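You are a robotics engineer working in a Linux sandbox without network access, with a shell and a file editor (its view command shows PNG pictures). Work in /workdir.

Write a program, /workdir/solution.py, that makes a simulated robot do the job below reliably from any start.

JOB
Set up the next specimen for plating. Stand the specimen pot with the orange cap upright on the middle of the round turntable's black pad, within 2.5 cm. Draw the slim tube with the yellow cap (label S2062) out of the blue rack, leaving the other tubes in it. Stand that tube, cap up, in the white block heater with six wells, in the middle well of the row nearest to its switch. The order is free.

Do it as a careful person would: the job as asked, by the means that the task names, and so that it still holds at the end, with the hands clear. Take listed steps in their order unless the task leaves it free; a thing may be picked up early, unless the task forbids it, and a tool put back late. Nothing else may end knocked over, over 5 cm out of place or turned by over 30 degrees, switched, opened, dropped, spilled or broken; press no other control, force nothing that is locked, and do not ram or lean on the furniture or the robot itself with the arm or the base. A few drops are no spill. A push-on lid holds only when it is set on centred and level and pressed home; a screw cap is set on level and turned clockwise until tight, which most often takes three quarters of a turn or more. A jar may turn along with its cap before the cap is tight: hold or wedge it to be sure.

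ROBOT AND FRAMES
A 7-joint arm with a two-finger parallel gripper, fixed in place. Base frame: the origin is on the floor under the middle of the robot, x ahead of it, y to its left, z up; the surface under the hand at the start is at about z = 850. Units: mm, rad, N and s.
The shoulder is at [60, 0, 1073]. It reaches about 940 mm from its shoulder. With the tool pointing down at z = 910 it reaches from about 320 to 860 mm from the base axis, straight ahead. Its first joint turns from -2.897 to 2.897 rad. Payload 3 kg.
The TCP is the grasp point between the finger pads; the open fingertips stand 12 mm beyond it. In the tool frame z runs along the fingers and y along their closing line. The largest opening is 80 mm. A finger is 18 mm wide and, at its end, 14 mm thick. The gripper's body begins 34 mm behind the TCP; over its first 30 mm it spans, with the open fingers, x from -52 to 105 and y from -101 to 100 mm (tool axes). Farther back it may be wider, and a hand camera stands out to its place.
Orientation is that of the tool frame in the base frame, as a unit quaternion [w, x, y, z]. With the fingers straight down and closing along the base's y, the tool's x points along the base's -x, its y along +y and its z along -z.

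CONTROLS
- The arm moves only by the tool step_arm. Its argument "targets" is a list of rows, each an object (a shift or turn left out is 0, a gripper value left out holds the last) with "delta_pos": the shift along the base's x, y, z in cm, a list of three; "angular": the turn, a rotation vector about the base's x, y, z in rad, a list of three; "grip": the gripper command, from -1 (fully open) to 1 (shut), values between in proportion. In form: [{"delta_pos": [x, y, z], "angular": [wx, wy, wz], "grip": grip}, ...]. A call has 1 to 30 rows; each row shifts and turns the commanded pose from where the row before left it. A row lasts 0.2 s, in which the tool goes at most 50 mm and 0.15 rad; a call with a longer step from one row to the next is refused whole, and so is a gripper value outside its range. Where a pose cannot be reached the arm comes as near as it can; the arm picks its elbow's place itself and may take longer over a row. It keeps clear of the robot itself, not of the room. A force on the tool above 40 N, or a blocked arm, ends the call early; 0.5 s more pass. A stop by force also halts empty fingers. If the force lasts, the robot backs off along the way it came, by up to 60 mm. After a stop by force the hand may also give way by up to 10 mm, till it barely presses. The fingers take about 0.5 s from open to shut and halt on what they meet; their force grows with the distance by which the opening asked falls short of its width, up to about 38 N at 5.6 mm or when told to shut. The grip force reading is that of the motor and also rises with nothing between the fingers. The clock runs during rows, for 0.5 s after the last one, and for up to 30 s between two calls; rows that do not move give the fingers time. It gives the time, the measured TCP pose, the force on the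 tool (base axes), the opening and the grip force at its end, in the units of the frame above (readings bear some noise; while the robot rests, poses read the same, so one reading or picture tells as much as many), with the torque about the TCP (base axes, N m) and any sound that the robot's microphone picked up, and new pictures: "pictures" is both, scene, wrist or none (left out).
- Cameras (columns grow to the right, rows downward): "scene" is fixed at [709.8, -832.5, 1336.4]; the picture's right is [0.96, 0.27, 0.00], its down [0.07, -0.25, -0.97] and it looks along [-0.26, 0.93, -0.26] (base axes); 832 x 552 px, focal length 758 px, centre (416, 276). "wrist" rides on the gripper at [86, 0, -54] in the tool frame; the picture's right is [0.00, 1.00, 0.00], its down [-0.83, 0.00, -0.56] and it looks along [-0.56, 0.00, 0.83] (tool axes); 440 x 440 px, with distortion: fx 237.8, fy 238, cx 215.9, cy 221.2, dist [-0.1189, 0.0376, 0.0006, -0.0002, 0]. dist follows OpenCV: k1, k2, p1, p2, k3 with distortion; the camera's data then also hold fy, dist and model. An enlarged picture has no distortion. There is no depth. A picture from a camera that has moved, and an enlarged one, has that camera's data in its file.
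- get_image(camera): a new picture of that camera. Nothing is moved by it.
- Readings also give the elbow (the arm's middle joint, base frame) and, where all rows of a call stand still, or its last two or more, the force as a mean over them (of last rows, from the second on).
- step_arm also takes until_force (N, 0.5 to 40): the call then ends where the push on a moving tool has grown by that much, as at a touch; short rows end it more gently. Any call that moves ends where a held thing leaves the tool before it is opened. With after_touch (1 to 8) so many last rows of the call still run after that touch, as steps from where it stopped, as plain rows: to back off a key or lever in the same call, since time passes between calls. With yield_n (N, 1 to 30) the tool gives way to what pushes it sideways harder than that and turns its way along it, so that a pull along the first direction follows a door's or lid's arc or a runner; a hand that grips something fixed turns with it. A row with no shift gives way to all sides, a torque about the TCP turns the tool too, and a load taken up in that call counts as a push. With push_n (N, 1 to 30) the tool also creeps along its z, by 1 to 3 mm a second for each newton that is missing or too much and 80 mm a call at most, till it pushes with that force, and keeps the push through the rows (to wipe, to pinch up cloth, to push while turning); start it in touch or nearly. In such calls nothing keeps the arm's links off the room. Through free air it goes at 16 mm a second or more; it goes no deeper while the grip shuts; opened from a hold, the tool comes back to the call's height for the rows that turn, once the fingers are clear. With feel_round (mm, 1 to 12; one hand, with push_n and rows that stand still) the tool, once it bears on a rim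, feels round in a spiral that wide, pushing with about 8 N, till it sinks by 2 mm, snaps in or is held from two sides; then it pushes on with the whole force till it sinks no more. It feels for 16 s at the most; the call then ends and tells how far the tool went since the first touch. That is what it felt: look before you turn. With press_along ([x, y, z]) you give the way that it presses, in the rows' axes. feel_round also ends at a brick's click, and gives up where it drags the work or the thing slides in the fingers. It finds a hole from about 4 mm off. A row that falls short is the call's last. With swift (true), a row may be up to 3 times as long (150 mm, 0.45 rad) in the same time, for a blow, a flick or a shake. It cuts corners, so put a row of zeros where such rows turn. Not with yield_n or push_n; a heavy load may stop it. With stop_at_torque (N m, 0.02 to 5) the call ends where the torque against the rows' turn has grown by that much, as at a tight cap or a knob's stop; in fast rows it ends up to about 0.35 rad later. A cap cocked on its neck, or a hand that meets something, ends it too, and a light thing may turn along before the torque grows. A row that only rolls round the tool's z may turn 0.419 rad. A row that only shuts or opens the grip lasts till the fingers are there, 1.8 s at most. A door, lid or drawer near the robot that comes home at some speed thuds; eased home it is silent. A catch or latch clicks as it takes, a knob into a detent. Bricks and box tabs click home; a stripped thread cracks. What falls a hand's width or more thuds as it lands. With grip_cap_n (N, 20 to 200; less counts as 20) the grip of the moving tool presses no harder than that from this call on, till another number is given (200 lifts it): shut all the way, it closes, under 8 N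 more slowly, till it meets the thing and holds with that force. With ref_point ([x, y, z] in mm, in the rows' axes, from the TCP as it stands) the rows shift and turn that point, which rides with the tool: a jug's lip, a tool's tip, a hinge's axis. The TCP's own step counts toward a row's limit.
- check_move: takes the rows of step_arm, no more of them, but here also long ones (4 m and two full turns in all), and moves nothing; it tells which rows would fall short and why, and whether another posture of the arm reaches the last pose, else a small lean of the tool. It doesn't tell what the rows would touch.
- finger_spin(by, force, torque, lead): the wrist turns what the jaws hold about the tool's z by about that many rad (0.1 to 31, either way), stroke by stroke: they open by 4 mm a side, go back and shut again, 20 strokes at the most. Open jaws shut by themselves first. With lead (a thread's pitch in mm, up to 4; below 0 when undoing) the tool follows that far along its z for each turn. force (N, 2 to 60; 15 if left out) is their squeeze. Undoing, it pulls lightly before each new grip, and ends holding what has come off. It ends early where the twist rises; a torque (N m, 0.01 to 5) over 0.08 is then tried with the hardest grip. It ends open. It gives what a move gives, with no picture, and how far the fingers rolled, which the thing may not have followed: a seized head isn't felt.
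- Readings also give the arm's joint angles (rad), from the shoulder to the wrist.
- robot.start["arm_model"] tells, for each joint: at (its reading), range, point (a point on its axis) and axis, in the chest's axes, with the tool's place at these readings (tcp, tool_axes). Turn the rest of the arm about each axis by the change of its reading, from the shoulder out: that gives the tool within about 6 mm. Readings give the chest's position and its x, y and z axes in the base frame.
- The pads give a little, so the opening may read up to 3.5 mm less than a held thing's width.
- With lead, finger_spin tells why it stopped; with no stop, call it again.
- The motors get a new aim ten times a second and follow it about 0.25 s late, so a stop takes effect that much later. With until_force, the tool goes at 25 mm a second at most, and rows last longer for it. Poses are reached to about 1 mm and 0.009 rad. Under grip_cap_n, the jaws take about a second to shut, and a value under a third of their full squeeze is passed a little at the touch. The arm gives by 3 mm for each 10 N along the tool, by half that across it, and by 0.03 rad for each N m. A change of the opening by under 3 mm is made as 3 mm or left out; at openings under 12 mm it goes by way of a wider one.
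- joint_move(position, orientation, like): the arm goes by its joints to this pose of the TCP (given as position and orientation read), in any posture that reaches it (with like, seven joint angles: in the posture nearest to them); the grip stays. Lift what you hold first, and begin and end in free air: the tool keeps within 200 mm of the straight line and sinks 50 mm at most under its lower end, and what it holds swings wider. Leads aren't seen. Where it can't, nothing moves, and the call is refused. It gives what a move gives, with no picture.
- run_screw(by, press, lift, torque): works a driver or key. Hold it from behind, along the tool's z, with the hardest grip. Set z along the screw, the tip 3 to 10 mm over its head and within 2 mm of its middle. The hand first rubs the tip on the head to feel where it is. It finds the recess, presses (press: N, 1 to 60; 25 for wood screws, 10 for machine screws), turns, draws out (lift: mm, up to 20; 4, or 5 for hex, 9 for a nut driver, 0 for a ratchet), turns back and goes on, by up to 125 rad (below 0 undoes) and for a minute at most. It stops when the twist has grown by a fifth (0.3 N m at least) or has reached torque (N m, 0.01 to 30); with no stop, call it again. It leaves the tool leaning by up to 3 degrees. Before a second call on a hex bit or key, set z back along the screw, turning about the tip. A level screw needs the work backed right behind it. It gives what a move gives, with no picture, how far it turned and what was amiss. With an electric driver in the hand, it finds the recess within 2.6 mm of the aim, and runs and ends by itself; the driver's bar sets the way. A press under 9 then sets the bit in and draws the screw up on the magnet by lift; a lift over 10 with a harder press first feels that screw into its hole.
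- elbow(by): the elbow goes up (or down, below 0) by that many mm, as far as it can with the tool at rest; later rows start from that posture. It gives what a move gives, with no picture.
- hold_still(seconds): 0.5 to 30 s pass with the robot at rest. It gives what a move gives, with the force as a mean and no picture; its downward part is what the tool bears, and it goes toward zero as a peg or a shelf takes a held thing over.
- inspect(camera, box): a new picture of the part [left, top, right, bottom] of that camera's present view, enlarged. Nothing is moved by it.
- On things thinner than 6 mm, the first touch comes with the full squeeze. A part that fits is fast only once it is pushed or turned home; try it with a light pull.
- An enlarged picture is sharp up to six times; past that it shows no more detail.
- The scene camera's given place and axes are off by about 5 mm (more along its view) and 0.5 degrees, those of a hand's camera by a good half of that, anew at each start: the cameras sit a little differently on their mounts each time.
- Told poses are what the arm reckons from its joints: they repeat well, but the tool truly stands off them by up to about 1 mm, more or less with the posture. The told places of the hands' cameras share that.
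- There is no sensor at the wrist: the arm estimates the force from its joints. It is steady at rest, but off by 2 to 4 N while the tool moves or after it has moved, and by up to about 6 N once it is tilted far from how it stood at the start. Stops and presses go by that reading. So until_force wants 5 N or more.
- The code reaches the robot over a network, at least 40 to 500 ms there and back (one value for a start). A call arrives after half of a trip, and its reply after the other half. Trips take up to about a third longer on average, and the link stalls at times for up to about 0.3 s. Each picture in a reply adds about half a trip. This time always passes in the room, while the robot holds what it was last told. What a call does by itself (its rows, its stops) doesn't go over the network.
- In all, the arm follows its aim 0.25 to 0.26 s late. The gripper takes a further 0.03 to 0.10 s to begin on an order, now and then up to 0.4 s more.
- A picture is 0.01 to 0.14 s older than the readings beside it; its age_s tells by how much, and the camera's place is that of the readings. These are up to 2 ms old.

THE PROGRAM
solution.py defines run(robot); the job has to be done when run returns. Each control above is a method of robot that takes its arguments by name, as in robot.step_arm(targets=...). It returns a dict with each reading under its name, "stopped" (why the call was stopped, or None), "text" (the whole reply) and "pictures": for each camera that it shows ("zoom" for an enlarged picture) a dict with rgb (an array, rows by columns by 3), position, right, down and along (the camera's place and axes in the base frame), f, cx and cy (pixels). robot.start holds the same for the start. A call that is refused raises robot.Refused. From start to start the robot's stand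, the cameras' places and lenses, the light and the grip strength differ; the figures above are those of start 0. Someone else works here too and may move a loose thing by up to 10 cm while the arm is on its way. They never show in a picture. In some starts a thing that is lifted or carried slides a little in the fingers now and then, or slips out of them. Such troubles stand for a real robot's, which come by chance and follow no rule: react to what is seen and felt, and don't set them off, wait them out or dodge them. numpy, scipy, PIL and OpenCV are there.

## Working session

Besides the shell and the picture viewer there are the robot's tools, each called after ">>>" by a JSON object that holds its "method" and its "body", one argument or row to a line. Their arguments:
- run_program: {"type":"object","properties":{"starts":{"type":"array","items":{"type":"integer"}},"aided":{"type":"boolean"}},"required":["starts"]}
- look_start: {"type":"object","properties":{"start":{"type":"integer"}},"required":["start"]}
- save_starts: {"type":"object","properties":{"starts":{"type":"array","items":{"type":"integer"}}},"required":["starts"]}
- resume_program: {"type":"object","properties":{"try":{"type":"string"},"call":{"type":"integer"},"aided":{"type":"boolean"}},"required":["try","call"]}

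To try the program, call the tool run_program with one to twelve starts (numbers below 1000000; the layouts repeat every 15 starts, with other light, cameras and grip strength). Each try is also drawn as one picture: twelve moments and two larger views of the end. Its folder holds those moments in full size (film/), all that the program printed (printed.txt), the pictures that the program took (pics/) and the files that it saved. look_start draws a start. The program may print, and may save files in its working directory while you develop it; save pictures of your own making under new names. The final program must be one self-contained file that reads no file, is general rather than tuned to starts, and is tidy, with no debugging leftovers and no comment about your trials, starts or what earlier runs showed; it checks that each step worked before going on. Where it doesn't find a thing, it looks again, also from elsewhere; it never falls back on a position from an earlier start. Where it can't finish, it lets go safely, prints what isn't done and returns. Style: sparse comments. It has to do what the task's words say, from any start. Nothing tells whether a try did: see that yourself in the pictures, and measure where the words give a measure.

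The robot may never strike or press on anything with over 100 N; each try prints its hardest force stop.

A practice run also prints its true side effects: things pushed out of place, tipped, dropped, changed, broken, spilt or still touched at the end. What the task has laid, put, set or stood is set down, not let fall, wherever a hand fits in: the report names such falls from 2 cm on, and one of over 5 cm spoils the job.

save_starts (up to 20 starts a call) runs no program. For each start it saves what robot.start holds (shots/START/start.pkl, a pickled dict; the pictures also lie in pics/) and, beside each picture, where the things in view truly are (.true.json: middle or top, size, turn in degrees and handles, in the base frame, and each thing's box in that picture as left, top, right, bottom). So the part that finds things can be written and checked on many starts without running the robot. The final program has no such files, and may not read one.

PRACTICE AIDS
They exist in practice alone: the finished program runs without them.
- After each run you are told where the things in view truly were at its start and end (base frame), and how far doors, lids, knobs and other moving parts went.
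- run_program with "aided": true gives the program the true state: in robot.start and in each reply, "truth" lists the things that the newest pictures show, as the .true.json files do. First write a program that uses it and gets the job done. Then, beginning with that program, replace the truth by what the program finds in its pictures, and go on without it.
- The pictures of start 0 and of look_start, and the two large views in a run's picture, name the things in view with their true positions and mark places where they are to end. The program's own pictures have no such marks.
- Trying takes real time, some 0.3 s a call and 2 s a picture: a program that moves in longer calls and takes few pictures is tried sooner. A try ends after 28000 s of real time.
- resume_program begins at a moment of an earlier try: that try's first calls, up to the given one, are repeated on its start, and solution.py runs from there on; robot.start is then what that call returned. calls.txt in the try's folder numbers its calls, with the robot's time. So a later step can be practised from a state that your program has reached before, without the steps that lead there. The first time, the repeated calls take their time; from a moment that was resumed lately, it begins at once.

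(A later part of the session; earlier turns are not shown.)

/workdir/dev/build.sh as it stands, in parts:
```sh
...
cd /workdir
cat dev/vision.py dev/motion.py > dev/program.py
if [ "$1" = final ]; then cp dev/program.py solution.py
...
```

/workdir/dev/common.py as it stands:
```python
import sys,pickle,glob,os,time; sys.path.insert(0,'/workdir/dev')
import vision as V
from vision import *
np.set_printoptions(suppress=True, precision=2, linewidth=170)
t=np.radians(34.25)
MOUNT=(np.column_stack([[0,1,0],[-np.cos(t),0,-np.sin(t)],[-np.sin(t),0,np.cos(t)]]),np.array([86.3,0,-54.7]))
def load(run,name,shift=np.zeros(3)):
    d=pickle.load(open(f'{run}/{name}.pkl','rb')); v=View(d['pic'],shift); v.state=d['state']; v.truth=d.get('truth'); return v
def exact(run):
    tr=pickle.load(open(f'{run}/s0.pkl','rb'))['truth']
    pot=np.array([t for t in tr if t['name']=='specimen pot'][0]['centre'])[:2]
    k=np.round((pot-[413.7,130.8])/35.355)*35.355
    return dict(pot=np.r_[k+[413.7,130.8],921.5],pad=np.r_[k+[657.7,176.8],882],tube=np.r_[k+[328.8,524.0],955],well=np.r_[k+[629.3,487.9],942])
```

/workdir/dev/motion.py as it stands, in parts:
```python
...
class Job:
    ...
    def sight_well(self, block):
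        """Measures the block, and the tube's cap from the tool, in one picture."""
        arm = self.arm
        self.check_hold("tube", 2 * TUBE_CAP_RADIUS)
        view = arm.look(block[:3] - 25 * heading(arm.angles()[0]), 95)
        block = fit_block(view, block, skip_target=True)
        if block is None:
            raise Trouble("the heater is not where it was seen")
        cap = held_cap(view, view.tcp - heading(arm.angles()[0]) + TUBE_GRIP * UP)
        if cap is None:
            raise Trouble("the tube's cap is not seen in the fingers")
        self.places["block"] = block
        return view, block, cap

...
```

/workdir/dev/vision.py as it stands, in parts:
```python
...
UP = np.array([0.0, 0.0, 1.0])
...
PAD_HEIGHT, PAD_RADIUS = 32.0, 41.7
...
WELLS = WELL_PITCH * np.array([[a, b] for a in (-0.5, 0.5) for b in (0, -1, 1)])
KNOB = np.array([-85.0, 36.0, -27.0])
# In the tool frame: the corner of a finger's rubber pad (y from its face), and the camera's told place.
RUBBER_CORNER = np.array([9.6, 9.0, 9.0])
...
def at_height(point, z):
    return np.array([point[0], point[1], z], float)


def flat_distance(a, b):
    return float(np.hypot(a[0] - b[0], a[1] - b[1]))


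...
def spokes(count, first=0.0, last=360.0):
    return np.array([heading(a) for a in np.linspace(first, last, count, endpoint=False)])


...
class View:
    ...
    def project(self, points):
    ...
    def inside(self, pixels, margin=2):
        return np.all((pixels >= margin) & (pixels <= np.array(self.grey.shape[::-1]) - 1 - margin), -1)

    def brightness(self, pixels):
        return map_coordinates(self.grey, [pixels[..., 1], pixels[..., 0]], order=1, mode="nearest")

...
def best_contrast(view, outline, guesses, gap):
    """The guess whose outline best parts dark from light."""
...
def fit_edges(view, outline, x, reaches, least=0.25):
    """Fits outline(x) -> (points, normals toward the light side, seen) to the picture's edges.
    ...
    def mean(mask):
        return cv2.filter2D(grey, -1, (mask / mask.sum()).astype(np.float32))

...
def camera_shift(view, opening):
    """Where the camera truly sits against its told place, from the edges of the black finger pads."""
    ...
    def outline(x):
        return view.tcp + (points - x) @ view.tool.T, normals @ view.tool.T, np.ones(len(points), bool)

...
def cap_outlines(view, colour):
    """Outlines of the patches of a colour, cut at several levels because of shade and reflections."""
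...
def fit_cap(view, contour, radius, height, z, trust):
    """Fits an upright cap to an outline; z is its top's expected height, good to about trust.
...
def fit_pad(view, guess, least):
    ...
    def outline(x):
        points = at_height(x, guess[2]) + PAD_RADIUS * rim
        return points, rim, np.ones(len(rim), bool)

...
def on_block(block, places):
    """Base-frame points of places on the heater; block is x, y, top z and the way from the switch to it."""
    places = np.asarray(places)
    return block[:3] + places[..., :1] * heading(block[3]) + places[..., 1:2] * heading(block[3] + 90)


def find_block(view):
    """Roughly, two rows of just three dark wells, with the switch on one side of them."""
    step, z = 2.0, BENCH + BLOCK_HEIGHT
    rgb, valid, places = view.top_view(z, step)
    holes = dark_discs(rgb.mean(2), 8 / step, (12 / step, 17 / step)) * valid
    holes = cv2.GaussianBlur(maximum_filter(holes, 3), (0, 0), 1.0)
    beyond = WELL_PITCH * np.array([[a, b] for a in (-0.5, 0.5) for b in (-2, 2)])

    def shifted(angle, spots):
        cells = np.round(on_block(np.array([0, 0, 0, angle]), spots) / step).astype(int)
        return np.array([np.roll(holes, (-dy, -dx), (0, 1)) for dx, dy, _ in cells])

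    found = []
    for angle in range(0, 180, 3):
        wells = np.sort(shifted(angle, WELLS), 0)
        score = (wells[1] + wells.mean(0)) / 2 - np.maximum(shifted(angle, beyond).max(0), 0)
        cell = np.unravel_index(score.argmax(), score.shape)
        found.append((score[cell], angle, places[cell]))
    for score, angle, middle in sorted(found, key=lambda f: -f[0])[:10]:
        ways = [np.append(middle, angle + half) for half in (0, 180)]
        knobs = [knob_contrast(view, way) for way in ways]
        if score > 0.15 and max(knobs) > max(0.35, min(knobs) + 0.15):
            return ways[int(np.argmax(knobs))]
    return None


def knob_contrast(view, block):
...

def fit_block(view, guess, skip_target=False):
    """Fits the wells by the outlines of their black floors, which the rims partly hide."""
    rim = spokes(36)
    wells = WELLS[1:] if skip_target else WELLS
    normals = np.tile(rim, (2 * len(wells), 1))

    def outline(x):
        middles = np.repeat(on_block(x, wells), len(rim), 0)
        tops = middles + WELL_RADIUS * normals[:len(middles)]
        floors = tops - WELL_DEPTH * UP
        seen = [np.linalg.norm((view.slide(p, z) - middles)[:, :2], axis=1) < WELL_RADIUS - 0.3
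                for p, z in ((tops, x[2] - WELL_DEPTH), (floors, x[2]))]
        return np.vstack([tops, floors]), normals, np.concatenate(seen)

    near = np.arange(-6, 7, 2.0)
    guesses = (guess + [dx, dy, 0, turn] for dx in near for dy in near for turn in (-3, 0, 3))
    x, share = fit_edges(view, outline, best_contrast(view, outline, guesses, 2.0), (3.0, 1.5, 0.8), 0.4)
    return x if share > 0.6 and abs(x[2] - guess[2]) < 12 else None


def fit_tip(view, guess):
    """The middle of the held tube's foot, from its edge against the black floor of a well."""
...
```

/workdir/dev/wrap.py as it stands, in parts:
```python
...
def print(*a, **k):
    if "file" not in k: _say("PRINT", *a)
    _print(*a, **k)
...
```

```bash
cd /workdir && grep -h "fit_block.*None" runs/0{08,12}_*/log.txt; grep -l "fit_block.*None" runs/0{08,12}_*/log.txt; cat > dev/t10.py <<'EOF'
from common import *
import re
fe=V.fit_edges
def spy(*a,**k):
    r=fe(*a,**k); print('   ',r); return r
V.fit_edges=spy
for run in sorted(glob.glob('/workdir/runs/012_*')+glob.glob('/workdir/runs/008_*')):
    L=open(run+'/log.txt').read()
    sh=np.array(re.search(r'camera_shift.*-> \[(.*)\]',L).group(1).split(),float)
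    for n,g,r in re.findall(r'fit_block \[<view (\d+)>,\[([^\]]*)\]\] -> (.*)',L):
        if r=='None' or run.endswith('0') or 1:
            print(run[-12:],n,g,r,end=''); fit_block(load(run,f'v{int(n):03d}',sh),np.array(g.split(),float))
EOF
cd dev; python3 t10.py | cut -c1-170
```

```text
    fit_block [<view 4>,[192.5 653.8 942. 132. ]] -> None
    fit_block [<view 6>,[244.9 633.8 942. 318. ]] -> None
    fit_block [<view 4>,[194.6 651.6 942. 132. ]] -> None
    fit_block [<view 4>,[229.6 617. 942. 132. ]] -> None
    fit_block [<view 8>,[333.5 721.5 942. 132. ]] -> None
runs/008_start102/log.txt
runs/008_start108/log.txt
runs/008_start110/log.txt
runs/012_start202/log.txt
runs/012_start204/log.txt
008_start100 4 678.9 539.1 942. 48.  [679.9 538. 941.9 44.6]    (array([679.88, 537.92, 941.9 ,  44.64]), np.float64(0.8409090909090909))
008_start100 13 679.9 538. 941.9 44.6 [679.6 537.5 942.1 44.6]    (array([679.61, 537.42, 942.12,  44.61]), np.float64(0.7108433734939759))
008_start100 14 679.6 537.5 942.1 44.6 [679.2 537.4 942.5 44.5]    (array([679.17, 537.35, 942.54,  44.56]), np.float64(0.7423312883435583))
008_start100 15 679.2 537.4 942.5 44.5 [679.4 537.3 942.5 44.6]    (array([679.33, 537.21, 942.59,  44.59]), np.float64(0.7378048780487805))
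008_start100 16 679.4 537.3 942.5 44.6 [679.3 537.4 942.6 44.6]    (array([679.26, 537.28, 942.69,  44.63]), np.float64(0.7469135802469136))
008_start101 6 678.3 608.4 942. 45.  [678.2 606.9 940.8 45. ]    (array([678.28, 606.85, 940.88,  44.97]), np.float64(0.9705882352941176))
008_start101 14 678.2 606.9 940.8 45.  [678.2 607.1 941.2 45. ]    (array([678.2 , 607.06, 941.19,  44.95]), np.float64(0.9090909090909091))
008_start101 15 678.2 607.1 941.2 45.  [678.2 607.1 941.6 45. ]    (array([678.26, 607.09, 941.65,  44.98]), np.float64(0.8703703703703703))
008_start101 16 678.2 607.1 941.6 45.  [678.3 607. 941.5 45. ]    (array([678.29, 606.98, 941.63,  45.03]), np.float64(0.8269230769230769))
008_start102 4 192.5 653.8 942. 132.  None    (array([195.24, 656.87, 937.41, 135.  ]), np.float64(0.40384615384615385))
008_start102 7 605. 540.6 942. 48.  [605.5 538.1 940.3 44.8]    (array([605.51, 538.07, 940.21,  44.84]), np.float64(0.815028901734104))
008_start102 15 605.5 538.1 940.3 44.8 [605.9 537.7 941. 44.8]    (array([605.82, 537.73, 940.9 ,  44.81]), np.float64(0.7530120481927711))
008_start102 16 605.9 537.7 941. 44.8 [605.8 537.5 941.2 44.9]    (array([605.75, 537.51, 941.16,  44.85]), np.float64(0.7300613496932515))
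008_start102 17 605.8 537.5 941.2 44.9 [606. 537.6 941.1 44.9]    (array([605.99, 537.62, 941.04,  44.92]), np.float64(0.7358490566037735))
008_start103 4 712.7 502.6 942. 45.  [713.6 500.4 940.2 44.9]    (array([713.65, 500.41, 940.17,  44.87]), np.float64(0.8505747126436781))
008_start103 12 713.6 500.4 940.2 44.9 [713.9 500.4 940.8 44.8]    (array([713.91, 500.41, 940.73,  44.79]), np.float64(0.8284023668639053))
008_start103 13 713.9 500.4 940.8 44.8 [713.8 500.4 940.8 44.8]    (array([713.78, 500.4 , 940.74,  44.8 ]), np.float64(0.8098159509202454))
008_start103 14 713.8 500.4 940.8 44.8 [714. 500.6 941.3 44.7]    (array([713.95, 500.54, 941.31,  44.75]), np.float64(0.8353658536585366))
008_start104 4 642.4 502.2 942. 45.  [642.7 501.9 941.7 44.9]    (array([642.63, 501.93, 941.75,  44.87]), np.float64(0.8975903614457831))
008_start104 13 642.7 501.9 941.7 44.9 [642.5 501.9 941.9 44.9]    (array([642.49, 501.87, 941.92,  44.88]), np.float64(0.8816568047337278))
008_start104 14 642.5 501.9 941.9 44.9 [642.8 502. 941.5 44.8]    (array([642.76, 501.96, 941.61,  44.8 ]), np.float64(0.8679245283018868))
008_start104 15 642.8 502. 941.5 44.8 [642.6 501.6 942. 44.9]    (array([642.53, 501.66, 942.17,  44.9 ]), np.float64(0.8322981366459627))
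008_start105 4 641.3 500.6 942. 45.  [642.3 500.4 941. 44.8]    (array([642.28, 500.37, 940.93,  44.78]), np.float64(0.9879518072289156))
008_start105 13 642.3 500.4 941. 44.8 [642.2 500.3 941.2 44.8]    (array([642.13, 500.31, 941.11,  44.78]), np.float64(0.9518072289156626))
008_start105 14 642.2 500.3 941.2 44.8 [642.3 500.4 941.3 44.8]    (array([642.24, 500.39, 941.21,  44.79]), np.float64(0.930379746835443))
008_start105 15 642.3 500.4 941.3 44.8 [642. 500.7 941.4 44.8]    (array([641.92, 500.63, 941.41,  44.74]), np.float64(0.9202453987730062))
008_start106 6 710.9 641.6 942. 45.  [710.2 640.8 940. 44.9]    (array([710.21, 640.73, 940.03,  44.86]), np.float64(0.8275862068965517))
008_start106 14 710.2 640.8 940. 44.9 [710.8 641. 940.7 44.9]    (array([710.77, 640.92, 940.61,  44.9 ]), np.float64(0.9156626506024096))
008_start106 15 710.8 641. 940.7 44.9 [710.9 641. 940.9 44.9]    (array([710.87, 640.98, 940.89,  44.91]), np.float64(0.89937106918239))
008_start106 16 710.9 641. 940.9 44.9 [711.1 641.3 941.2 44.9]    (array([711.08, 641.19, 941.22,  44.93]), np.float64(0.8827160493827161))
008_start106 17 711.1 641.3 941.2 44.9 [710.9 641.2 941.1 44.9]    (array([710.83, 641.14, 941.11,  44.89]), np.float64(0.8827160493827161))
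008_start107 10 749. 607.5 942. 48.  [749.4 606.8 941. 45. ]    (array([749.37, 606.79, 940.92,  44.96]), np.float64(0.9248554913294798))
008_start107 18 749.4 606.8 941. 45.  [749.2 606.8 941.2 45. ]    (array([749.16, 606.81, 941.28,  44.97]), np.float64(0.8181818181818182))
008_start107 19 749.2 606.8 941.2 45.  [749. 606.6 941.6 45. ]    (array([748.89, 606.55, 941.62,  44.98]), np.float64(0.84375))
008_start107 20 749. 606.6 941.6 45.  [749.2 606.9 941.3 44.9]    (array([749.1 , 606.8 , 941.38,  44.94]), np.float64(0.84472049689441))
008_start108 6 244.9 633.8 942. 318.  None    (array([241.47, 629.44, 936.22, 315.19]), np.float64(0.41916167664670656))
008_start108 9 676. 536.9 942. 48.  [676.6 535.8 939.9 45.2]    (array([676.55, 535.75, 939.91,  45.21]), np.float64(0.8265895953757225))
008_start108 17 676.6 535.8 939.9 45.2 [676.9 536.4 941. 45.3]    (array([676.8 , 536.41, 940.84,  45.25]), np.float64(0.7951807228915663))
008_start108 18 676.9 536.4 941. 45.3 [676.9 535.9 940.6 45.2]    (array([676.87, 535.84, 940.69,  45.16]), np.float64(0.8271604938271605))
008_start108 19 676.9 535.9 940.6 45.2 [676.9 535.8 941.1 45.2]    (array([676.88, 535.72, 941.09,  45.16]), np.float64(0.7901234567901234))
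008_start109 4 678.1 609.4 942. 48.  [678.8 607.8 941.3 45.1]    (array([678.76, 607.81, 941.23,  45.11]), np.float64(0.9642857142857143))
008_start109 12 678.8 607.8 941.3 45.1 [678.5 608.2 941.9 45. ]    (array([678.43, 608.13, 941.91,  44.98]), np.float64(0.8727272727272727))
008_start109 13 678.5 608.2 941.9 45.  [678.5 607.9 942.5 45.1]    (array([678.42, 607.88, 942.56,  45.05]), np.float64(0.8703703703703703))
008_start109 14 678.5 607.9 942.5 45.1 [678.6 607.8 942.2 45.1]    (array([678.6 , 607.73, 942.28,  45.06]), np.float64(0.8518518518518519))
008_start110 4 194.6 651.6 942. 132.  None    (array([197.79, 654.89, 938.74, 134.66]), np.float64(0.45569620253164556))
008_start110 7 606.2 535.6 942. 48.  [606.8 535.4 940.1 44.7]    (array([606.9 , 535.38, 940.13,  44.65]), np.float64(0.8563218390804598))
008_start110 15 606.8 535.4 940.1 44.7 [607. 535. 941.3 44.7]    (array([606.99, 535.02, 941.2 ,  44.71]), np.float64(0.7831325301204819))
008_start110 16 607. 535. 941.3 44.7 [607. 534.9 941.2 44.8]    (array([607.07, 534.9 , 941.2 ,  44.8 ]), np.float64(0.7914110429447853))
008_start110 17 607. 534.9 941.2 44.8 [607. 535.1 941.5 44.7]    (array([607.03, 535.11, 941.54,  44.76]), np.float64(0.7839506172839507))
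008_start111 4 713.3 500.1 942. 48.  [713.4 500.9 940.7 45.2]    (array([713.43, 500.88, 940.66,  45.23]), np.float64(0.9597701149425287))
008_start111 12 713.4 500.9 940.7 45.2 [714. 500.1 941.7 45.1]    (array([713.96, 500.07, 941.57,  45.12]), np.float64(0.9636363636363636))
008_start111 13 714. 500.1 941.7 45.1 [713.3 500.7 941.7 45.2]    (array([713.29, 500.73, 941.67,  45.19]), np.float64(0.9316770186335404))
008_start111 14 713.3 500.7 941.7 45.2 [713.2 500.9 941.6 45.2]    (array([713.13, 500.91, 941.64,  45.11]), np.float64(0.9130434782608695))
008_start111 15 713.2 500.9 941.6 45.2 [713.3 500.9 941.4 45.2]    (array([713.2 , 500.93, 941.46,  45.16]), np.float64(0.9177215189873418))
012_start101 5 677.7 607.9 942. 48.  [678.1 606.9 940.8 44.9]    (array([678.1 , 606.86, 940.75,  44.93]), np.float64(0.9047619047619048))
012_start101 13 678.1 606.9 940.8 44.9 [678.1 607. 941.4 45. ]    (array([678.03, 606.94, 941.28,  44.96]), np.float64(0.896969696969697))
012_start101 14 678.1 607. 941.4 45.  [678. 607.1 941.7 45. ]    (array([677.92, 607.04, 941.65,  44.95]), np.float64(0.8875))
012_start101 15 678. 607.1 941.7 45.  [678. 606.9 941.6 44.9]    (array([677.92, 606.83, 941.63,  44.9 ]), np.float64(0.9044585987261147))
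012_start200 4 606.3 537.1 942. 48.  [606.5 536. 939.7 45.5]    (array([606.54, 536.01, 939.75,  45.5 ]), np.float64(0.7341040462427746))
012_start200 12 606.5 536. 939.7 45.5 [606.8 536.1 940.3 45.4]    (array([606.85, 536.05, 940.26,  45.46]), np.float64(0.6867469879518072))
012_start200 13 606.8 536.1 940.3 45.4 [607. 536.3 940.6 45.5]    (array([606.98, 536.22, 940.63,  45.52]), np.float64(0.660377358490566))
012_start200 14 607. 536.3 940.6 45.5 [606.7 536.3 940.6 45.5]    (array([606.72, 536.27, 940.64,  45.48]), np.float64(0.6923076923076923))
012_start201 4 713.5 500.9 942. 48.  [715.6 500.4 939.3 44.7]    (array([715.6 , 500.36, 939.21,  44.75]), np.float64(0.7816091954022989))
012_start201 13 715.6 500.4 939.3 44.7 [715. 500.5 940. 44.8]    (array([714.97, 500.41, 939.92,  44.78]), np.float64(0.6964285714285714))
012_start201 14 715. 500.5 940. 44.8 [714.9 500.7 940.4 44.7]    (array([714.85, 500.59, 940.4 ,  44.71]), np.float64(0.6987951807228916))
012_start201 15 714.9 500.7 940.4 44.7 [715. 500.8 940.2 44.8]    (array([714.98, 500.73, 940.2 ,  44.82]), np.float64(0.6871165644171779))
012_start202 4 229.6 617. 942. 132.  None    (array([231.99, 621.2 , 937.96, 134.99]), np.float64(0.49056603773584906))
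012_start202 7 640.2 502.4 942. 48.  [641.9 501.7 939.8 45. ]    (array([641.91, 501.66, 939.77,  44.99]), np.float64(0.7758620689655172))
012_start202 15 641.9 501.7 939.8 45.  [642. 501.8 940.2 45. ]    (array([641.96, 501.72, 940.22,  44.96]), np.float64(0.6946107784431138))
012_start202 16 642. 501.8 940.2 45.  [641.9 502. 940.7 45. ]    (array([641.8 , 501.87, 940.78,  44.91]), np.float64(0.7204968944099379))
012_start202 17 641.9 502. 940.7 45.  [641.9 502. 940.5 45. ]    (array([641.88, 501.87, 940.56,  45.  ]), np.float64(0.7391304347826086))
012_start203 5 714.8 644.1 942. 48.  [714.9 642.6 940.9 45.1]    (array([714.9 , 642.56, 940.94,  45.1 ]), np.float64(0.7861271676300579))
012_start203 13 714.9 642.6 940.9 45.1 [714.7 642.7 941.5 45.1]    (array([714.66, 642.71, 941.48,  45.1 ]), np.float64(0.7125748502994012))
012_start203 14 714.7 642.7 941.5 45.1 [714.4 642.9 941.6 45. ]    (array([714.41, 642.82, 941.71,  45.05]), np.float64(0.6871165644171779))
012_start203 15 714.4 642.9 941.6 45.  [714.7 642.9 941.6 45.1]    (array([714.61, 642.86, 941.58,  45.03]), np.float64(0.6890243902439024))
012_start204 8 333.5 721.5 942. 132.  None    (array([336.75, 725.27, 937.46, 135.02]), np.float64(0.5217391304347826))
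012_start204 13 746.3 607.6 942. 45.  [746.1 606.4 940.5 45.1]    (array([746.13, 606.47, 940.45,  45.12]), np.float64(0.9132947976878613))
012_start204 21 746.1 606.4 940.5 45.1 [746.6 606.7 941.1 45.1]    (array([746.59, 606.72, 941.06,  45.1 ]), np.float64(0.9573170731707317))
012_start204 22 746.6 606.7 941.1 45.1 [746.8 606.7 941.6 45.1]    (array([746.82, 606.69, 941.53,  45.07]), np.float64(0.9197530864197531))
012_start204 23 746.8 606.7 941.6 45.1 [746.9 606.5 941.6 45.1]    (array([746.84, 606.47, 941.57,  45.11]), np.float64(0.9177215189873418))
012_start205 4 677.2 537.3 942. 45.  [677.2 537.5 940.3 45.3]    (array([677.22, 537.43, 940.2 ,  45.31]), np.float64(0.9939759036144579))
012_start205 13 677.2 537.5 940.3 45.3 [677.3 536.9 940.6 45.3]    (array([677.28, 536.9 , 940.62,  45.25]), np.float64(0.9294117647058824))
012_start205 14 677.3 536.9 940.6 45.3 [677.6 536.8 940.5 45.4]    (array([677.56, 536.78, 940.44,  45.34]), np.float64(0.9053254437869822))
012_start205 15 677.6 536.8 940.5 45.4 [677.3 536.8 940.5 45.2]    (array([677.3 , 536.77, 940.67,  45.25]), np.float64(0.9024390243902439))
012_start206 5 677.3 607.6 942. 45.  [677.4 606.4 940.9 45. ]    (array([677.31, 606.43, 940.85,  44.95]), np.float64(0.9941520467836257))
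012_start206 13 677.4 606.4 940.9 45.  [677.7 606.6 941.6 44.9]    (array([677.68, 606.55, 941.56,  44.89]), np.float64(0.9512195121951219))
012_start206 14 677.7 606.6 941.6 44.9 [678. 606.6 941.4 44.9]    (array([677.89, 606.55, 941.35,  44.85]), np.float64(0.9320987654320988))
012_start206 15 678. 606.6 941.4 44.9 [677.9 606.6 941.7 44.9]    (array([677.81, 606.62, 941.82,  44.86]), np.float64(0.9259259259259259))
012_start206 16 677.9 606.6 941.7 44.9 [677.9 606.6 941.6 44.9]    (array([677.77, 606.56, 941.61,  44.84]), np.float64(0.9197530864197531))
012_start207 4 605.5 538.5 942. 48.  [604.8 537.5 941. 45. ]    (array([604.82, 537.48, 940.97,  44.98]), np.float64(0.9080459770114943))
012_start207 12 604.8 537.5 941. 45.  [605.6 537.1 941.4 45. ]    (array([605.51, 537.11, 941.33,  44.99]), np.float64(0.9036144578313253))
012_start207 13 605.6 537.1 941.4 45.  [605.6 537.1 941.7 45. ]    (array([605.54, 537.1 , 941.75,  44.93]), np.float64(0.8757763975155279))
012_start207 14 605.6 537.1 941.7 45.  [605.5 537.2 941.9 45. ]    (array([605.45, 537.21, 941.98,  44.99]), np.float64(0.8827160493827161))
012_start208 4 712.5 501.2 942. 48.  [713.6 500.9 940.3 44.6]    (array([713.61, 500.88, 940.26,  44.65]), np.float64(0.838150289017341))
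012_start208 13 713.6 500.9 940.3 44.6 [713.3 500.9 940.9 44.6]    (array([713.28, 500.78, 940.8 ,  44.56]), np.float64(0.7333333333333333))
012_start208 14 713.3 500.9 940.9 44.6 [713.3 500.9 941.1 44.5]    (array([713.24, 500.79, 941.12,  44.53]), np.float64(0.7577639751552795))
012_start208 15 713.3 500.9 941.1 44.5 [712.9 501. 941. 44.6]    (array([712.9 , 500.96, 940.97,  44.54]), np.float64(0.7530864197530864))
012_start209 4 645.1 499.3 942. 45.  [644.1 499.8 940.7 45. ]    (array([644.09, 499.78, 940.74,  45.03]), np.float64(0.7212121212121212))
012_start209 13 644.1 499.8 940.7 45.  [643.8 500.4 941.5 45. ]    (array([643.78, 500.36, 941.54,  44.97]), np.float64(0.7904191616766467))
012_start209 14 643.8 500.4 941.5 45.  [643.8 500.4 941.5 44.9]    (array([643.77, 500.33, 941.58,  44.95]), np.float64(0.7861635220125787))
012_start209 15 643.8 500.4 941.5 44.9 [643.7 500.4 941.2 45. ]    (array([643.64, 500.37, 941.34,  44.95]), np.float64(0.782608695652174))
012_start209 16 643.7 500.4 941.2 45.  [643.9 500.5 941.7 44.9]    (array([643.84, 500.41, 941.72,  44.9 ]), np.float64(0.7592592592592593))
012_start210 4 639.2 502.3 942. 48.  [640. 501.7 940.8 45.1]    (array([640.08, 501.64, 940.81,  45.08]), np.float64(0.9540229885057471))
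012_start210 12 640. 501.7 940.8 45.1 [640.4 501.6 941.6 45.1]    (array([640.46, 501.55, 941.6 ,  45.09]), np.float64(0.9457831325301205))
012_start210 13 640.4 501.6 941.6 45.1 [640.6 501.3 941.2 45. ]    (array([640.62, 501.29, 941.26,  45.01]), np.float64(0.9074074074074074))
012_start210 14 640.6 501.3 941.2 45.  [640.7 501.6 941.8 45. ]    (array([640.76, 501.54, 941.77,  45.02]), np.float64(0.9135802469135802))
012_start210 15 640.7 501.6 941.8 45.  [640.7 501.4 941.7 45. ]    (array([640.74, 501.39, 941.74,  45.03]), np.float64(0.91875))
```

```bash
cd /workdir && cat > dev/t11.py <<'EOF'
from common import *
import re
ims=[]
for run,n,skip in [('012_start200',4,0),('012_start200',13,1),('012_start205',14,1),('012_start209',4,0),('012_start203',14,1),('012_start204',8,0)]:
    run='/workdir/runs/'+run
    L=open(run+'/log.txt').read()
    sh=np.array(re.search(r'camera_shift.*-> \[(.*)\]',L).group(1).split(),float)
    g=np.array(re.search(r'fit_block \[<view %d>,\[([^\]]*)\]'%n,L).group(1).split(),float)
    v=load(run,f'v{n:03d}',sh); keep={}
    fe=V.fit_edges
    def spy(view,outline,*a):
        r=fe(view,outline,*a); keep['o']=outline(r[0]); print(r); return r
    V.fit_edges=spy; fit_block(v,g,bool(skip)); V.fit_edges=fe
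    p,nrm,seen=keep['o']; px=v.project(p[seen]); im=v.rgb.copy()
    for q in px: cv2.circle(im,tuple(np.round(q).astype(int)),1,(255,0,0),-1)
    c=px.mean(0).astype(int); h=int(np.ptp(px,axis=0).max()*0.6)
    im=im[max(c[1]-h,0):c[1]+h,max(c[0]-h,0):c[0]+h]
    ims.append(cv2.resize(im,(480,480)))
cv2.imwrite('/workdir/v/a.png',np.vstack([np.hstack(ims[:3]),np.hstack(ims[3:])])[...,::-1])
EOF
cd dev; python3 t11.py
```

```text
(array([606.54, 536.01, 939.75,  45.5 ]), np.float64(0.7341040462427746))
(array([607.03, 536.25, 940.62,  45.52]), np.float64(0.753731343283582))
(array([677.6 , 536.81, 940.42,  45.37]), np.float64(0.950354609929078))
(array([644.09, 499.78, 940.74,  45.03]), np.float64(0.7212121212121212))
(array([714.43, 642.87, 941.68,  45.05]), np.float64(0.7777777777777778))
(array([336.75, 725.27, 937.46, 135.02]), np.float64(0.5217391304347826))
```

View /workdir/v/a.png

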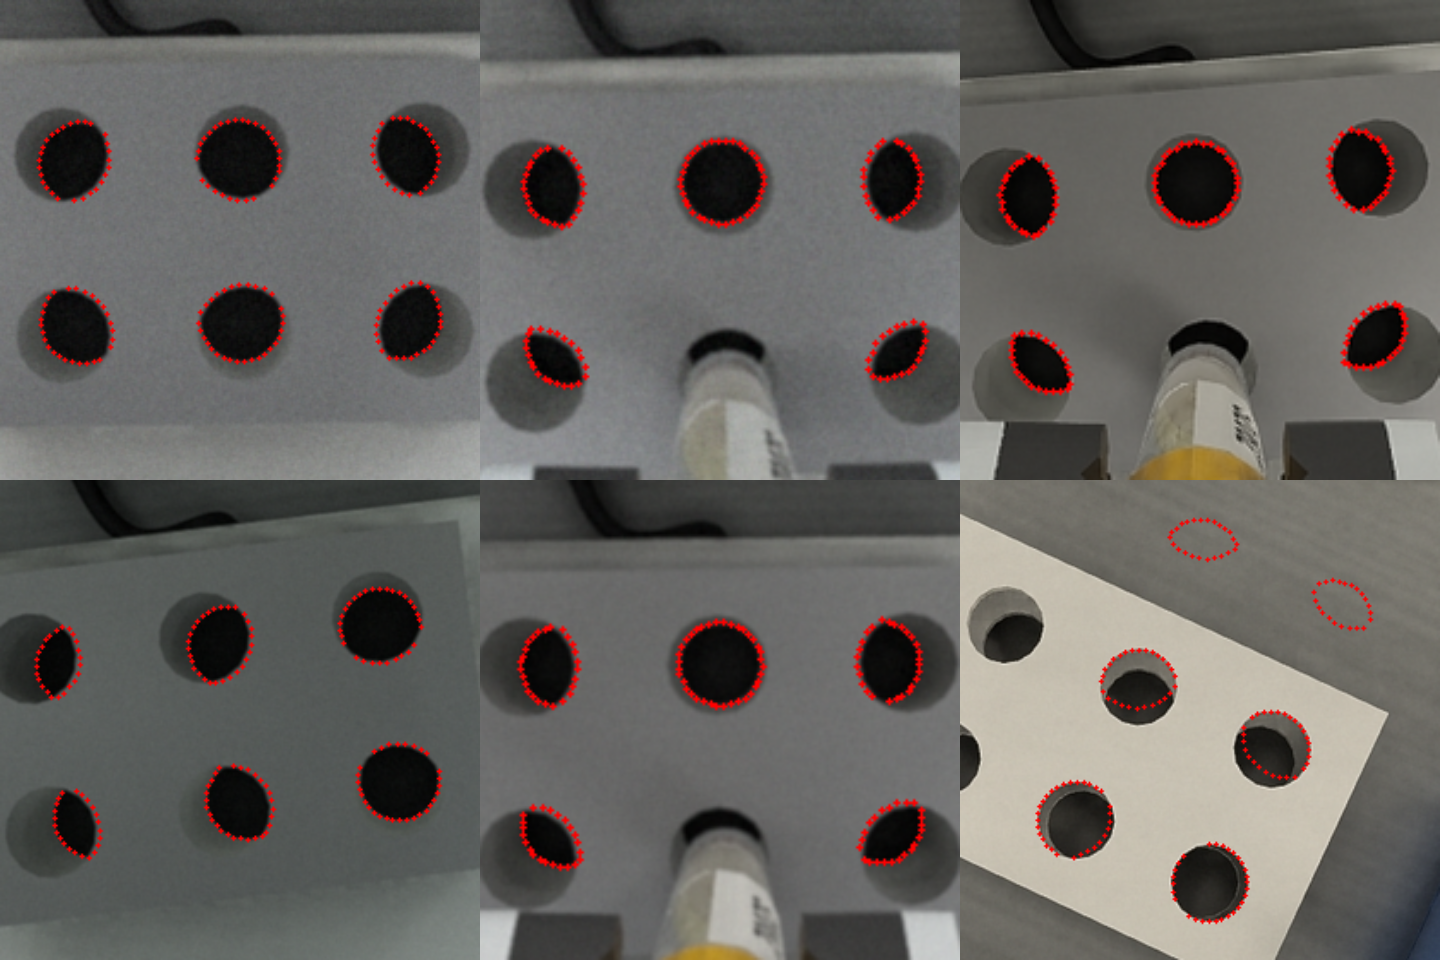

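```bash
cd /workdir && cp dev/vision.py dev/vision_012.py && cp dev/motion.py dev/motion_012.py && python3 - <<'EOF'
s=open('dev/vision.py').read()
s=s.replace('''KNOB = np.array([-85.0, 36.0, -27.0])
''','''KNOB, DISPLAY = np.array([-85.0, 36.0, -27.0]), np.array([-82.0, -27.0, -37.0])
''')
s=s.replace('''    """Roughly, two rows of just three dark wells, with the switch on one side of them."""''','''    """Roughly, two rows of just three dark wells, with the switch and the display on one side of them."""''')
s=s.replace('''    for score, angle, middle in sorted(found, key=lambda f: -f[0])[:10]:
        ways = [np.append(middle, angle + half) for half in (0, 180)]
        knobs = [knob_contrast(view, way) for way in ways]
        if score > 0.15 and max(knobs) > max(0.35, min(knobs) + 0.15):
            return ways[int(np.argmax(knobs))]
    return None
''','''    for score, angle, middle in sorted(found, key=lambda f: -f[0])[:10]:
        for block in (np.append(middle, angle), np.append(middle, angle + 180)):
            if score > 0.15 and knob_contrast(view, block) > 0.35 and display_contrast(view, block) > 0.5:
                return block
    return None
''')
s=s.replace('''def fit_block(view, guess, skip_target=False):
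    """Fits the wells by the outlines of their black floors, which the rims partly hide."""
''','''def display_contrast(view, block):
    def band(rows):
        places = on_block(block, DISPLAY[:2] + np.array(list(itertools.product(rows, (-10, 0, 10)))))
        return view.brightness(view.project(places + DISPLAY[2] * UP))

    light = np.percentile(band((-24, 20)), 25)
    return float((light - np.median(band((-4, 0, 4)))) / (light + 10))


def fit_block(view, guess, skip_target=False):
    """Fits the wells by the outlines of their black floors, which the rims partly hide and blur shrinks."""
''')
s=s.replace('''        return np.vstack([tops, floors]), normals, np.concatenate(seen)

    near = np.arange(-6, 7, 2.0)
    guesses = (guess + [dx, dy, 0, turn] for dx in near for dy in near for turn in (-3, 0, 3))
    x, share = fit_edges(view, outline, best_contrast(view, outline, guesses, 2.0), (3.0, 1.5, 0.8), 0.4)
    return x if share > 0.6 and abs(x[2] - guess[2]) < 12 else None
''','''        return np.vstack([tops, floors]) - x[4] * normals, normals, np.concatenate(seen)

    near = np.arange(-6, 7, 2.0)
    guesses = (np.append(guess + [dx, dy, 0, turn], 0) for dx in near for dy in near for turn in (-3, 0, 3))
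    x, share = fit_edges(view, outline, best_contrast(view, outline, guesses, 2.0), (3.0, 1.5, 0.8), 0.4)
    return x[:4] if share > 0.6 and abs(x[2] - guess[2]) < 12 and abs(x[4]) < 1.5 else None
''')
open('dev/vision.py','w').write(s)
EOF
cat > dev/t10.py <<'EOF'
from common import *
import re
fe=V.fit_edges; R=[]
def spy(*a,**k):
    r=fe(*a,**k); R.append(r); return r
V.fit_edges=spy
for run in sorted(sum([glob.glob(f'/workdir/runs/{k}_*') for k in sys.argv[1:]],[])):
    L=open(run+'/log.txt').read()
    sh=np.array(re.search(r'camera_shift.*-> \[(.*)\]',L).group(1).split(),float)
    out=[]
    for k,(n,g,r) in enumerate(re.findall(r'fit_block \[<view (\d+)>,\[([^\]]*)\]\] -> (.*)',L)):
        v=load(run,f'v{int(n):03d}',sh)
        fit_block(v,np.array(g.split(),float),v.tcp[2]<1100); x,s=R[-1]
        d='NONE' if r=='None' else '%.1f'%np.linalg.norm(x[:2]-np.array(r[1:-1].split(),float)[:2])
        out.append('%.2f z%.1f b%.2f d%s'%(s,x[2],x[4],d))
    print(run[-12:],' | '.join(out))
EOF
cd dev; python3 t10.py 008 012
```

```text
008_start100 1.00 z943.6 b0.23 d0.2 | 1.00 z943.4 b0.27 d0.1 | 0.99 z943.6 b0.29 d0.1 | 0.99 z943.7 b0.30 d0.2 | 0.99 z943.9 b0.28 d0.2
008_start101 1.00 z942.7 b0.25 d0.1 | 1.00 z942.5 b0.27 d0.0 | 1.00 z942.8 b0.29 d0.0 | 1.00 z942.8 b0.30 d0.1
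008_start102 0.40 z940.5 b0.28 dNONE | 1.00 z942.7 b0.31 d0.2 | 1.00 z942.9 b0.34 d0.1 | 1.00 z943.0 b0.38 d0.1 | 1.00 z942.8 b0.37 d0.1
008_start103 0.99 z942.6 b0.31 d0.0 | 1.00 z942.6 b0.33 d0.1 | 1.00 z942.4 b0.35 d0.1 | 1.00 z942.9 b0.34 d0.1
008_start104 1.00 z943.3 b0.25 d0.1 | 1.00 z943.3 b0.28 d0.0 | 1.00 z943.0 b0.31 d0.0 | 0.99 z943.5 b0.31 d0.1
008_start105 1.00 z942.2 b0.20 d0.1 | 1.00 z942.0 b0.22 d0.1 | 1.00 z942.0 b0.22 d0.1 | 1.00 z942.1 b0.21 d0.0
008_start106 1.00 z942.0 b0.25 d0.1 | 1.00 z941.6 b0.20 d0.1 | 0.99 z941.7 b0.22 d0.1 | 1.00 z942.1 b0.21 d0.1 | 1.00 z942.0 b0.20 d0.1
008_start107 0.99 z942.5 b0.24 d0.1 | 0.99 z942.6 b0.28 d0.0 | 0.99 z942.9 b0.29 d0.1 | 1.00 z942.5 b0.28 d0.1
008_start108 0.47 z929.2 b-0.52 dNONE | 1.00 z942.4 b0.32 d0.1 | 0.99 z942.6 b0.35 d0.1 | 0.99 z942.3 b0.35 d0.1 | 1.00 z942.7 b0.35 d0.1
008_start109 0.99 z942.9 b0.23 d0.1 | 0.99 z942.8 b0.25 d0.1 | 0.99 z943.2 b0.25 d0.1 | 1.00 z943.1 b0.25 d0.1
008_start110 0.44 z941.7 b0.32 dNONE | 0.99 z942.5 b0.29 d0.2 | 1.00 z942.9 b0.32 d0.0 | 1.00 z942.7 b0.33 d0.2 | 1.00 z942.8 b0.31 d0.1
008_start111 1.00 z942.3 b0.24 d0.1 | 0.99 z942.5 b0.23 d0.0 | 0.99 z942.4 b0.22 d0.1 | 0.99 z942.4 b0.25 d0.0 | 1.00 z942.3 b0.23 d0.1
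012_start101 1.00 z942.7 b0.27 d0.0 | 0.99 z942.4 b0.27 d0.1 | 1.00 z942.8 b0.29 d0.1 | 0.99 z942.8 b0.29 d0.0
012_start200 0.99 z942.5 b0.37 d0.1 | 1.00 z942.6 b0.40 d0.1 | 1.00 z942.5 b0.42 d0.1 | 1.00 z942.5 b0.40 d0.1
012_start201 0.99 z941.9 b0.33 d0.1 | 0.99 z942.1 b0.39 d0.1 | 0.99 z942.3 b0.40 d0.1 | 0.99 z942.3 b0.41 d0.1
012_start202 0.50 z939.3 b0.12 dNONE | 1.00 z942.3 b0.33 d0.1 | 1.00 z942.2 b0.37 d0.1 | 1.00 z942.7 b0.41 d0.1 | 1.00 z942.4 b0.37 d0.1
012_start203 0.98 z943.7 b0.35 d0.1 | 0.99 z943.4 b0.38 d0.1 | 1.00 z943.6 b0.40 d0.1 | 0.99 z943.5 b0.39 d0.1
012_start204 0.53 z936.9 b-0.05 dNONE | 0.99 z941.9 b0.20 d0.1 | 1.00 z941.7 b0.15 d0.1 | 1.00 z942.2 b0.17 d0.1 | 1.00 z942.1 b0.16 d0.0
012_start205 1.00 z941.0 b0.15 d0.2 | 1.00 z941.6 b0.22 d0.1 | 1.00 z941.5 b0.24 d0.1 | 1.00 z941.4 b0.22 d0.1
012_start206 1.00 z942.2 b0.20 d0.0 | 1.00 z942.3 b0.21 d0.1 | 1.00 z942.1 b0.22 d0.0 | 1.00 z942.5 b0.22 d0.1 | 1.00 z942.4 b0.22 d0.1
012_start207 0.99 z942.6 b0.22 d0.1 | 0.99 z942.4 b0.22 d0.0 | 0.99 z942.7 b0.22 d0.1 | 0.99 z942.8 b0.22 d0.1
012_start208 1.00 z942.5 b0.29 d0.1 | 1.00 z942.6 b0.34 d0.1 | 1.00 z942.4 b0.35 d0.1 | 1.00 z942.5 b0.34 d0.1
012_start209 1.00 z943.4 b0.39 d0.1 | 1.00 z943.5 b0.37 d0.0 | 1.00 z943.3 b0.37 d0.1 | 1.00 z943.1 b0.35 d0.1 | 1.00 z943.3 b0.35 d0.0
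012_start210 1.00 z942.0 b0.18 d0.2 | 1.00 z942.2 b0.16 d0.1 | 1.00 z941.9 b0.18 d0.1 | 1.00 z942.2 b0.15 d0.1 | 0.99 z942.0 b0.15 d0.1
```

```bash
cd /workdir && python3 - <<'EOF'
s=open('dev/vision.py').read()
s=s.replace('''def fit_block(view, guess, skip_target=False):
    """Fits the wells by the outlines of their black floors, which the rims partly hide and blur shrinks."""
    rim = spokes(36)
    wells = WELLS[1:] if skip_target else WELLS
''','''def fit_block(view, guess):
    """Fits the five spare wells by their black floors, which the rims partly hide and blur shrinks."""
    rim, wells = spokes(36), WELLS[1:]
''').replace("return x[:4] if share > 0.6 and","return x[:4] if share > 0.7 and")
open('dev/vision.py','w').write(s)
s=open('dev/motion.py').read()
s=s.replace("fit_block(view, block, skip_target=True)","fit_block(view, block)")
open('dev/motion.py','w').write(s)
EOF
cat > dev/t12.py <<'EOF'
from common import *
import re,collections
fe=V.fit_edges; R=[]
def spy(*a,**k):
    r=fe(*a,**k); R.append(r); return r
V.fit_edges=spy
S=collections.defaultdict(list)
arr=lambda t:np.array(t.split(),float)
for run in sorted(sum([glob.glob(f'/workdir/runs/{k}_*') for k in sys.argv[1:]],[])):
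    L=open(run+'/log.txt').read(); tag=run[-12:].replace('_start','/')
    sh=arr(re.search(r'camera_shift.*-> \[(.*)\]',L).group(1))
    for n,o,r in re.findall(r'camera_shift \[<view (\d+)>,([^\]]*)\] -> (.*)',L):
        camera_shift(load(run,f'v{int(n):03d}'),float(o)); S['cal'].append((R[-1][1],tag,n))
    for n,g,r in re.findall(r'fit_tip \[<view (\d+)>,\[([^\]]*)\]\] -> (.*)',L):
        fit_tip(load(run,f'v{int(n):03d}',sh),arr(g)); S['tip'].append((R[-1][1],tag,n))
    for n,g,l,r in re.findall(r'fit_pad \[<view (\d+)>,\[([^\]]*)\],([^\]]*)\] -> (.*)',L):
        v=load(run,f'v{int(n):03d}',sh); fit_pad(v,arr(g),0.1); x,s=R[-1]
        s*=v.inside(v.project(at_height(x,882)+PAD_RADIUS*spokes(90)),4).mean()
        S['pad%s z%d %s'%(l,v.tcp[2]//20*20,r=='None')].append((s,tag,n))
    for n,c,ra,h,z,t,l,r in re.findall(r'caps \[<view (\d+)>,(\w+),([^,]*),([^,]*),([^,]*),([^,]*),([^,\]]*)\] -> (.*)',L):
        if c not in('yellow','orange') or (c=='orange')!=(ra=='20.7'): continue
        v=load(run,f'v{int(n):03d}',sh)
        f=[fit_cap(v,o,float(ra),float(h),float(z),float(t) or .01) for o in cap_outlines(v,c)]
        if r=='[]': S['%s none'%c].append((max([0]+[s for _,s in f]),tag,n)); continue
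        p=arr(re.match(r'\[\[([^\]]*)',r).group(1))
        S['%s least%s z%d dz%d'%(c,l,float(z)//20*20,round((v.tcp[2]-float(z))/30)*30)].append((max(s for x,s in f if x is not None and flat_distance(x,p)<3),tag,n))
for k in sorted(S):
    a=sorted(S[k],reverse='none' in k or 'True' in k); print(k,len(a),'med %.2f'%a[len(a)//2][0],' '.join('%.2f(%s:%s)'%x for x in a[:3]))
EOF
cd dev; time python3 t12.py 008 012
```

```text
Traceback (most recent call last):
  File "/workdir/dev/t12.py", line 26, in <module>
    S['%s least%s z%d dz%d'%(c,l,float(z)//20*20,round((v.tcp[2]-float(z))/30)*30)].append((max(s for x,s in f if x is not None and flat_distance(x,p)<3),tag,n))
                                                                                            ~~~^^^^^^^^^^^^^^^^^^^^^^^^^^^^^^^^^^^^^^^^^^^^^^^^^^^^^^^^^^
ValueError: max() iterable argument is empty

real	0m2.912s
user	0m3.058s
sys	0m0.206s
```

```bash
cd /workdir/dev && sed -i 's/max(s for x,s in f if x is not None and flat_distance(x,p)<3)/max([0]+[s for x,s in f if x is not None and flat_distance(x,p)<5])/' t12.py && time python3 t12.py 008 012
```

```text
cal 27 med 1.00 0.75(008/101:1) 0.75(008/106:1) 0.75(008/108:1)
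orange least0.4 z920 dz-30 12 med 0.50 0.50(012/200:24) 0.50(012/201:25) 0.50(012/202:27)
orange least0.4 z940 dz-30 12 med 0.96 0.78(012/208:28) 0.84(012/210:28) 0.86(012/201:28)
orange least0.5 z940 dz-30 10 med 0.96 0.61(008/105:25) 0.95(008/108:31) 0.95(008/109:24)
orange least0.5 z940 dz0 1 med 1.00 1.00(008/100:28)
orange least0.5 z940 dz210 11 med 0.96 0.58(008/111:19) 0.73(008/102:21) 0.78(008/108:23)
orange least0.5 z940 dz60 11 med 1.00 1.00(008/100:29) 1.00(008/102:30) 1.00(008/103:27)
orange least0.6 z920 dz120 12 med 1.00 0.97(012/202:23) 1.00(012/101:21) 1.00(012/200:20)
orange least0.6 z920 dz240 12 med 1.00 1.00(012/101:20) 1.00(012/200:19) 1.00(012/201:20)
orange least0.6 z920 dz270 12 med 1.00 0.72(012/210:2) 0.77(012/206:2) 0.80(012/202:5)
orange least0.6 z920 dz30 12 med 1.00 1.00(012/101:24) 1.00(012/200:23) 1.00(012/201:24)
orange least0.6 z920 dz60 12 med 1.00 1.00(012/101:23) 1.00(012/200:22) 1.00(012/201:23)
orange least0.6 z940 dz60 12 med 1.00 0.98(012/203:29) 1.00(012/101:29) 1.00(012/200:28)
orange least0.7 z920 dz120 13 med 1.00 0.99(008/109:19) 1.00(008/100:23) 1.00(008/101:21)
orange least0.7 z920 dz240 5 med 1.00 1.00(008/100:22) 1.00(008/102:23) 1.00(008/103:20)
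orange least0.7 z920 dz270 17 med 1.00 0.73(008/101:56) 0.73(008/101:38) 0.77(008/101:53)
orange least0.7 z920 dz30 12 med 1.00 1.00(008/100:25) 1.00(008/101:28) 1.00(008/102:26)
orange least0.7 z920 dz60 13 med 1.00 1.00(008/100:24) 1.00(008/101:22) 1.00(008/101:27)
orange least0.7 z940 dz210 4 med 0.98 0.71(012/206:20) 0.74(012/200:18) 0.98(012/101:19)
orange none 50 med 0.42 1.00(008/106:2) 1.00(008/102:5) 1.00(008/101:23)
pad0.5 z940 False 24 med 0.80 0.78(012/209:28) 0.79(008/100:27) 0.79(008/105:24)
pad0.5 z980 False 24 med 0.86 0.82(008/101:29) 0.82(012/201:26) 0.83(008/100:26)
pad0.7 z1140 False 29 med 1.00 0.77(008/101:50) 0.78(008/101:32) 0.78(008/101:35)
pad0.7 z1140 True 14 med 0.32 0.41(008/105:18) 0.38(012/205:18) 0.37(008/103:17)
pad0.7 z1180 False 24 med 1.00 0.80(008/106:2) 1.00(008/100:2) 1.00(008/101:4)
pad0.7 z1180 True 14 med 0.38 0.52(012/206:2) 0.47(012/202:2) 0.47(008/108:2)
tip 54 med 1.00 0.93(008/105:14) 0.95(008/101:15) 0.95(012/204:22)
yellow least0.5 z1040 dz0 54 med 0.90 0.85(008/110:17) 0.86(008/101:15) 0.87(012/201:14)
yellow least0.5 z1060 dz0 24 med 0.90 0.84(008/110:15) 0.86(008/103:12) 0.87(012/204:21)
yellow least0.6 z1000 dz0 20 med 1.00 1.00(008/100:17) 1.00(008/101:17) 1.00(008/102:18)
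yellow least0.6 z1000 dz60 20 med 1.00 1.00(008/110:19) 1.00(008/106:19) 1.00(008/100:18)
yellow least0.6 z940 dz0 24 med 0.96 0.90(008/105:12) 0.92(012/208:12) 0.93(008/102:14)
yellow least0.6 z940 dz120 12 med 1.00 1.00(012/207:8) 1.00(012/202:11) 1.00(012/101:9)
yellow least0.6 z940 dz210 12 med 1.00 1.00(012/101:7) 1.00(012/200:6) 1.00(012/201:7)
yellow least0.6 z940 dz240 12 med 1.00 0.97(012/200:2) 1.00(012/101:2) 1.00(012/201:6)
yellow least0.6 z940 dz30 12 med 1.00 0.97(012/201:11) 0.99(012/207:10) 1.00(012/101:11)
yellow least0.6 z940 dz60 12 med 1.00 1.00(012/101:10) 1.00(012/200:9) 1.00(012/201:10)
yellow least0.6 z980 dz0 4 med 1.00 1.00(012/200:15) 1.00(012/201:16) 1.00(012/202:18)
yellow least0.6 z980 dz60 4 med 1.00 1.00(012/202:19) 1.00(012/200:16) 1.00(012/201:17)
yellow least0.7 z940 dz120 12 med 1.00 1.00(008/100:9) 1.00(008/101:10) 1.00(008/102:11)
yellow least0.7 z940 dz210 12 med 1.00 1.00(008/100:7) 1.00(008/101:8) 1.00(008/102:9)
yellow least0.7 z940 dz240 12 med 1.00 1.00(008/100:6) 1.00(008/101:2) 1.00(008/102:2)
yellow least0.7 z940 dz30 12 med 1.00 0.97(008/102:13) 0.97(008/111:10) 0.98(008/105:11)
yellow least0.7 z940 dz60 12 med 1.00 1.00(008/100:10) 1.00(008/101:11) 1.00(008/102:12)
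yellow none 33 med 0.00 0.97(008/100:2) 0.42(012/209:2) 0.42(012/208:2)
real	0m47.051s
user	0m47.355s
sys	0m4.183s
```

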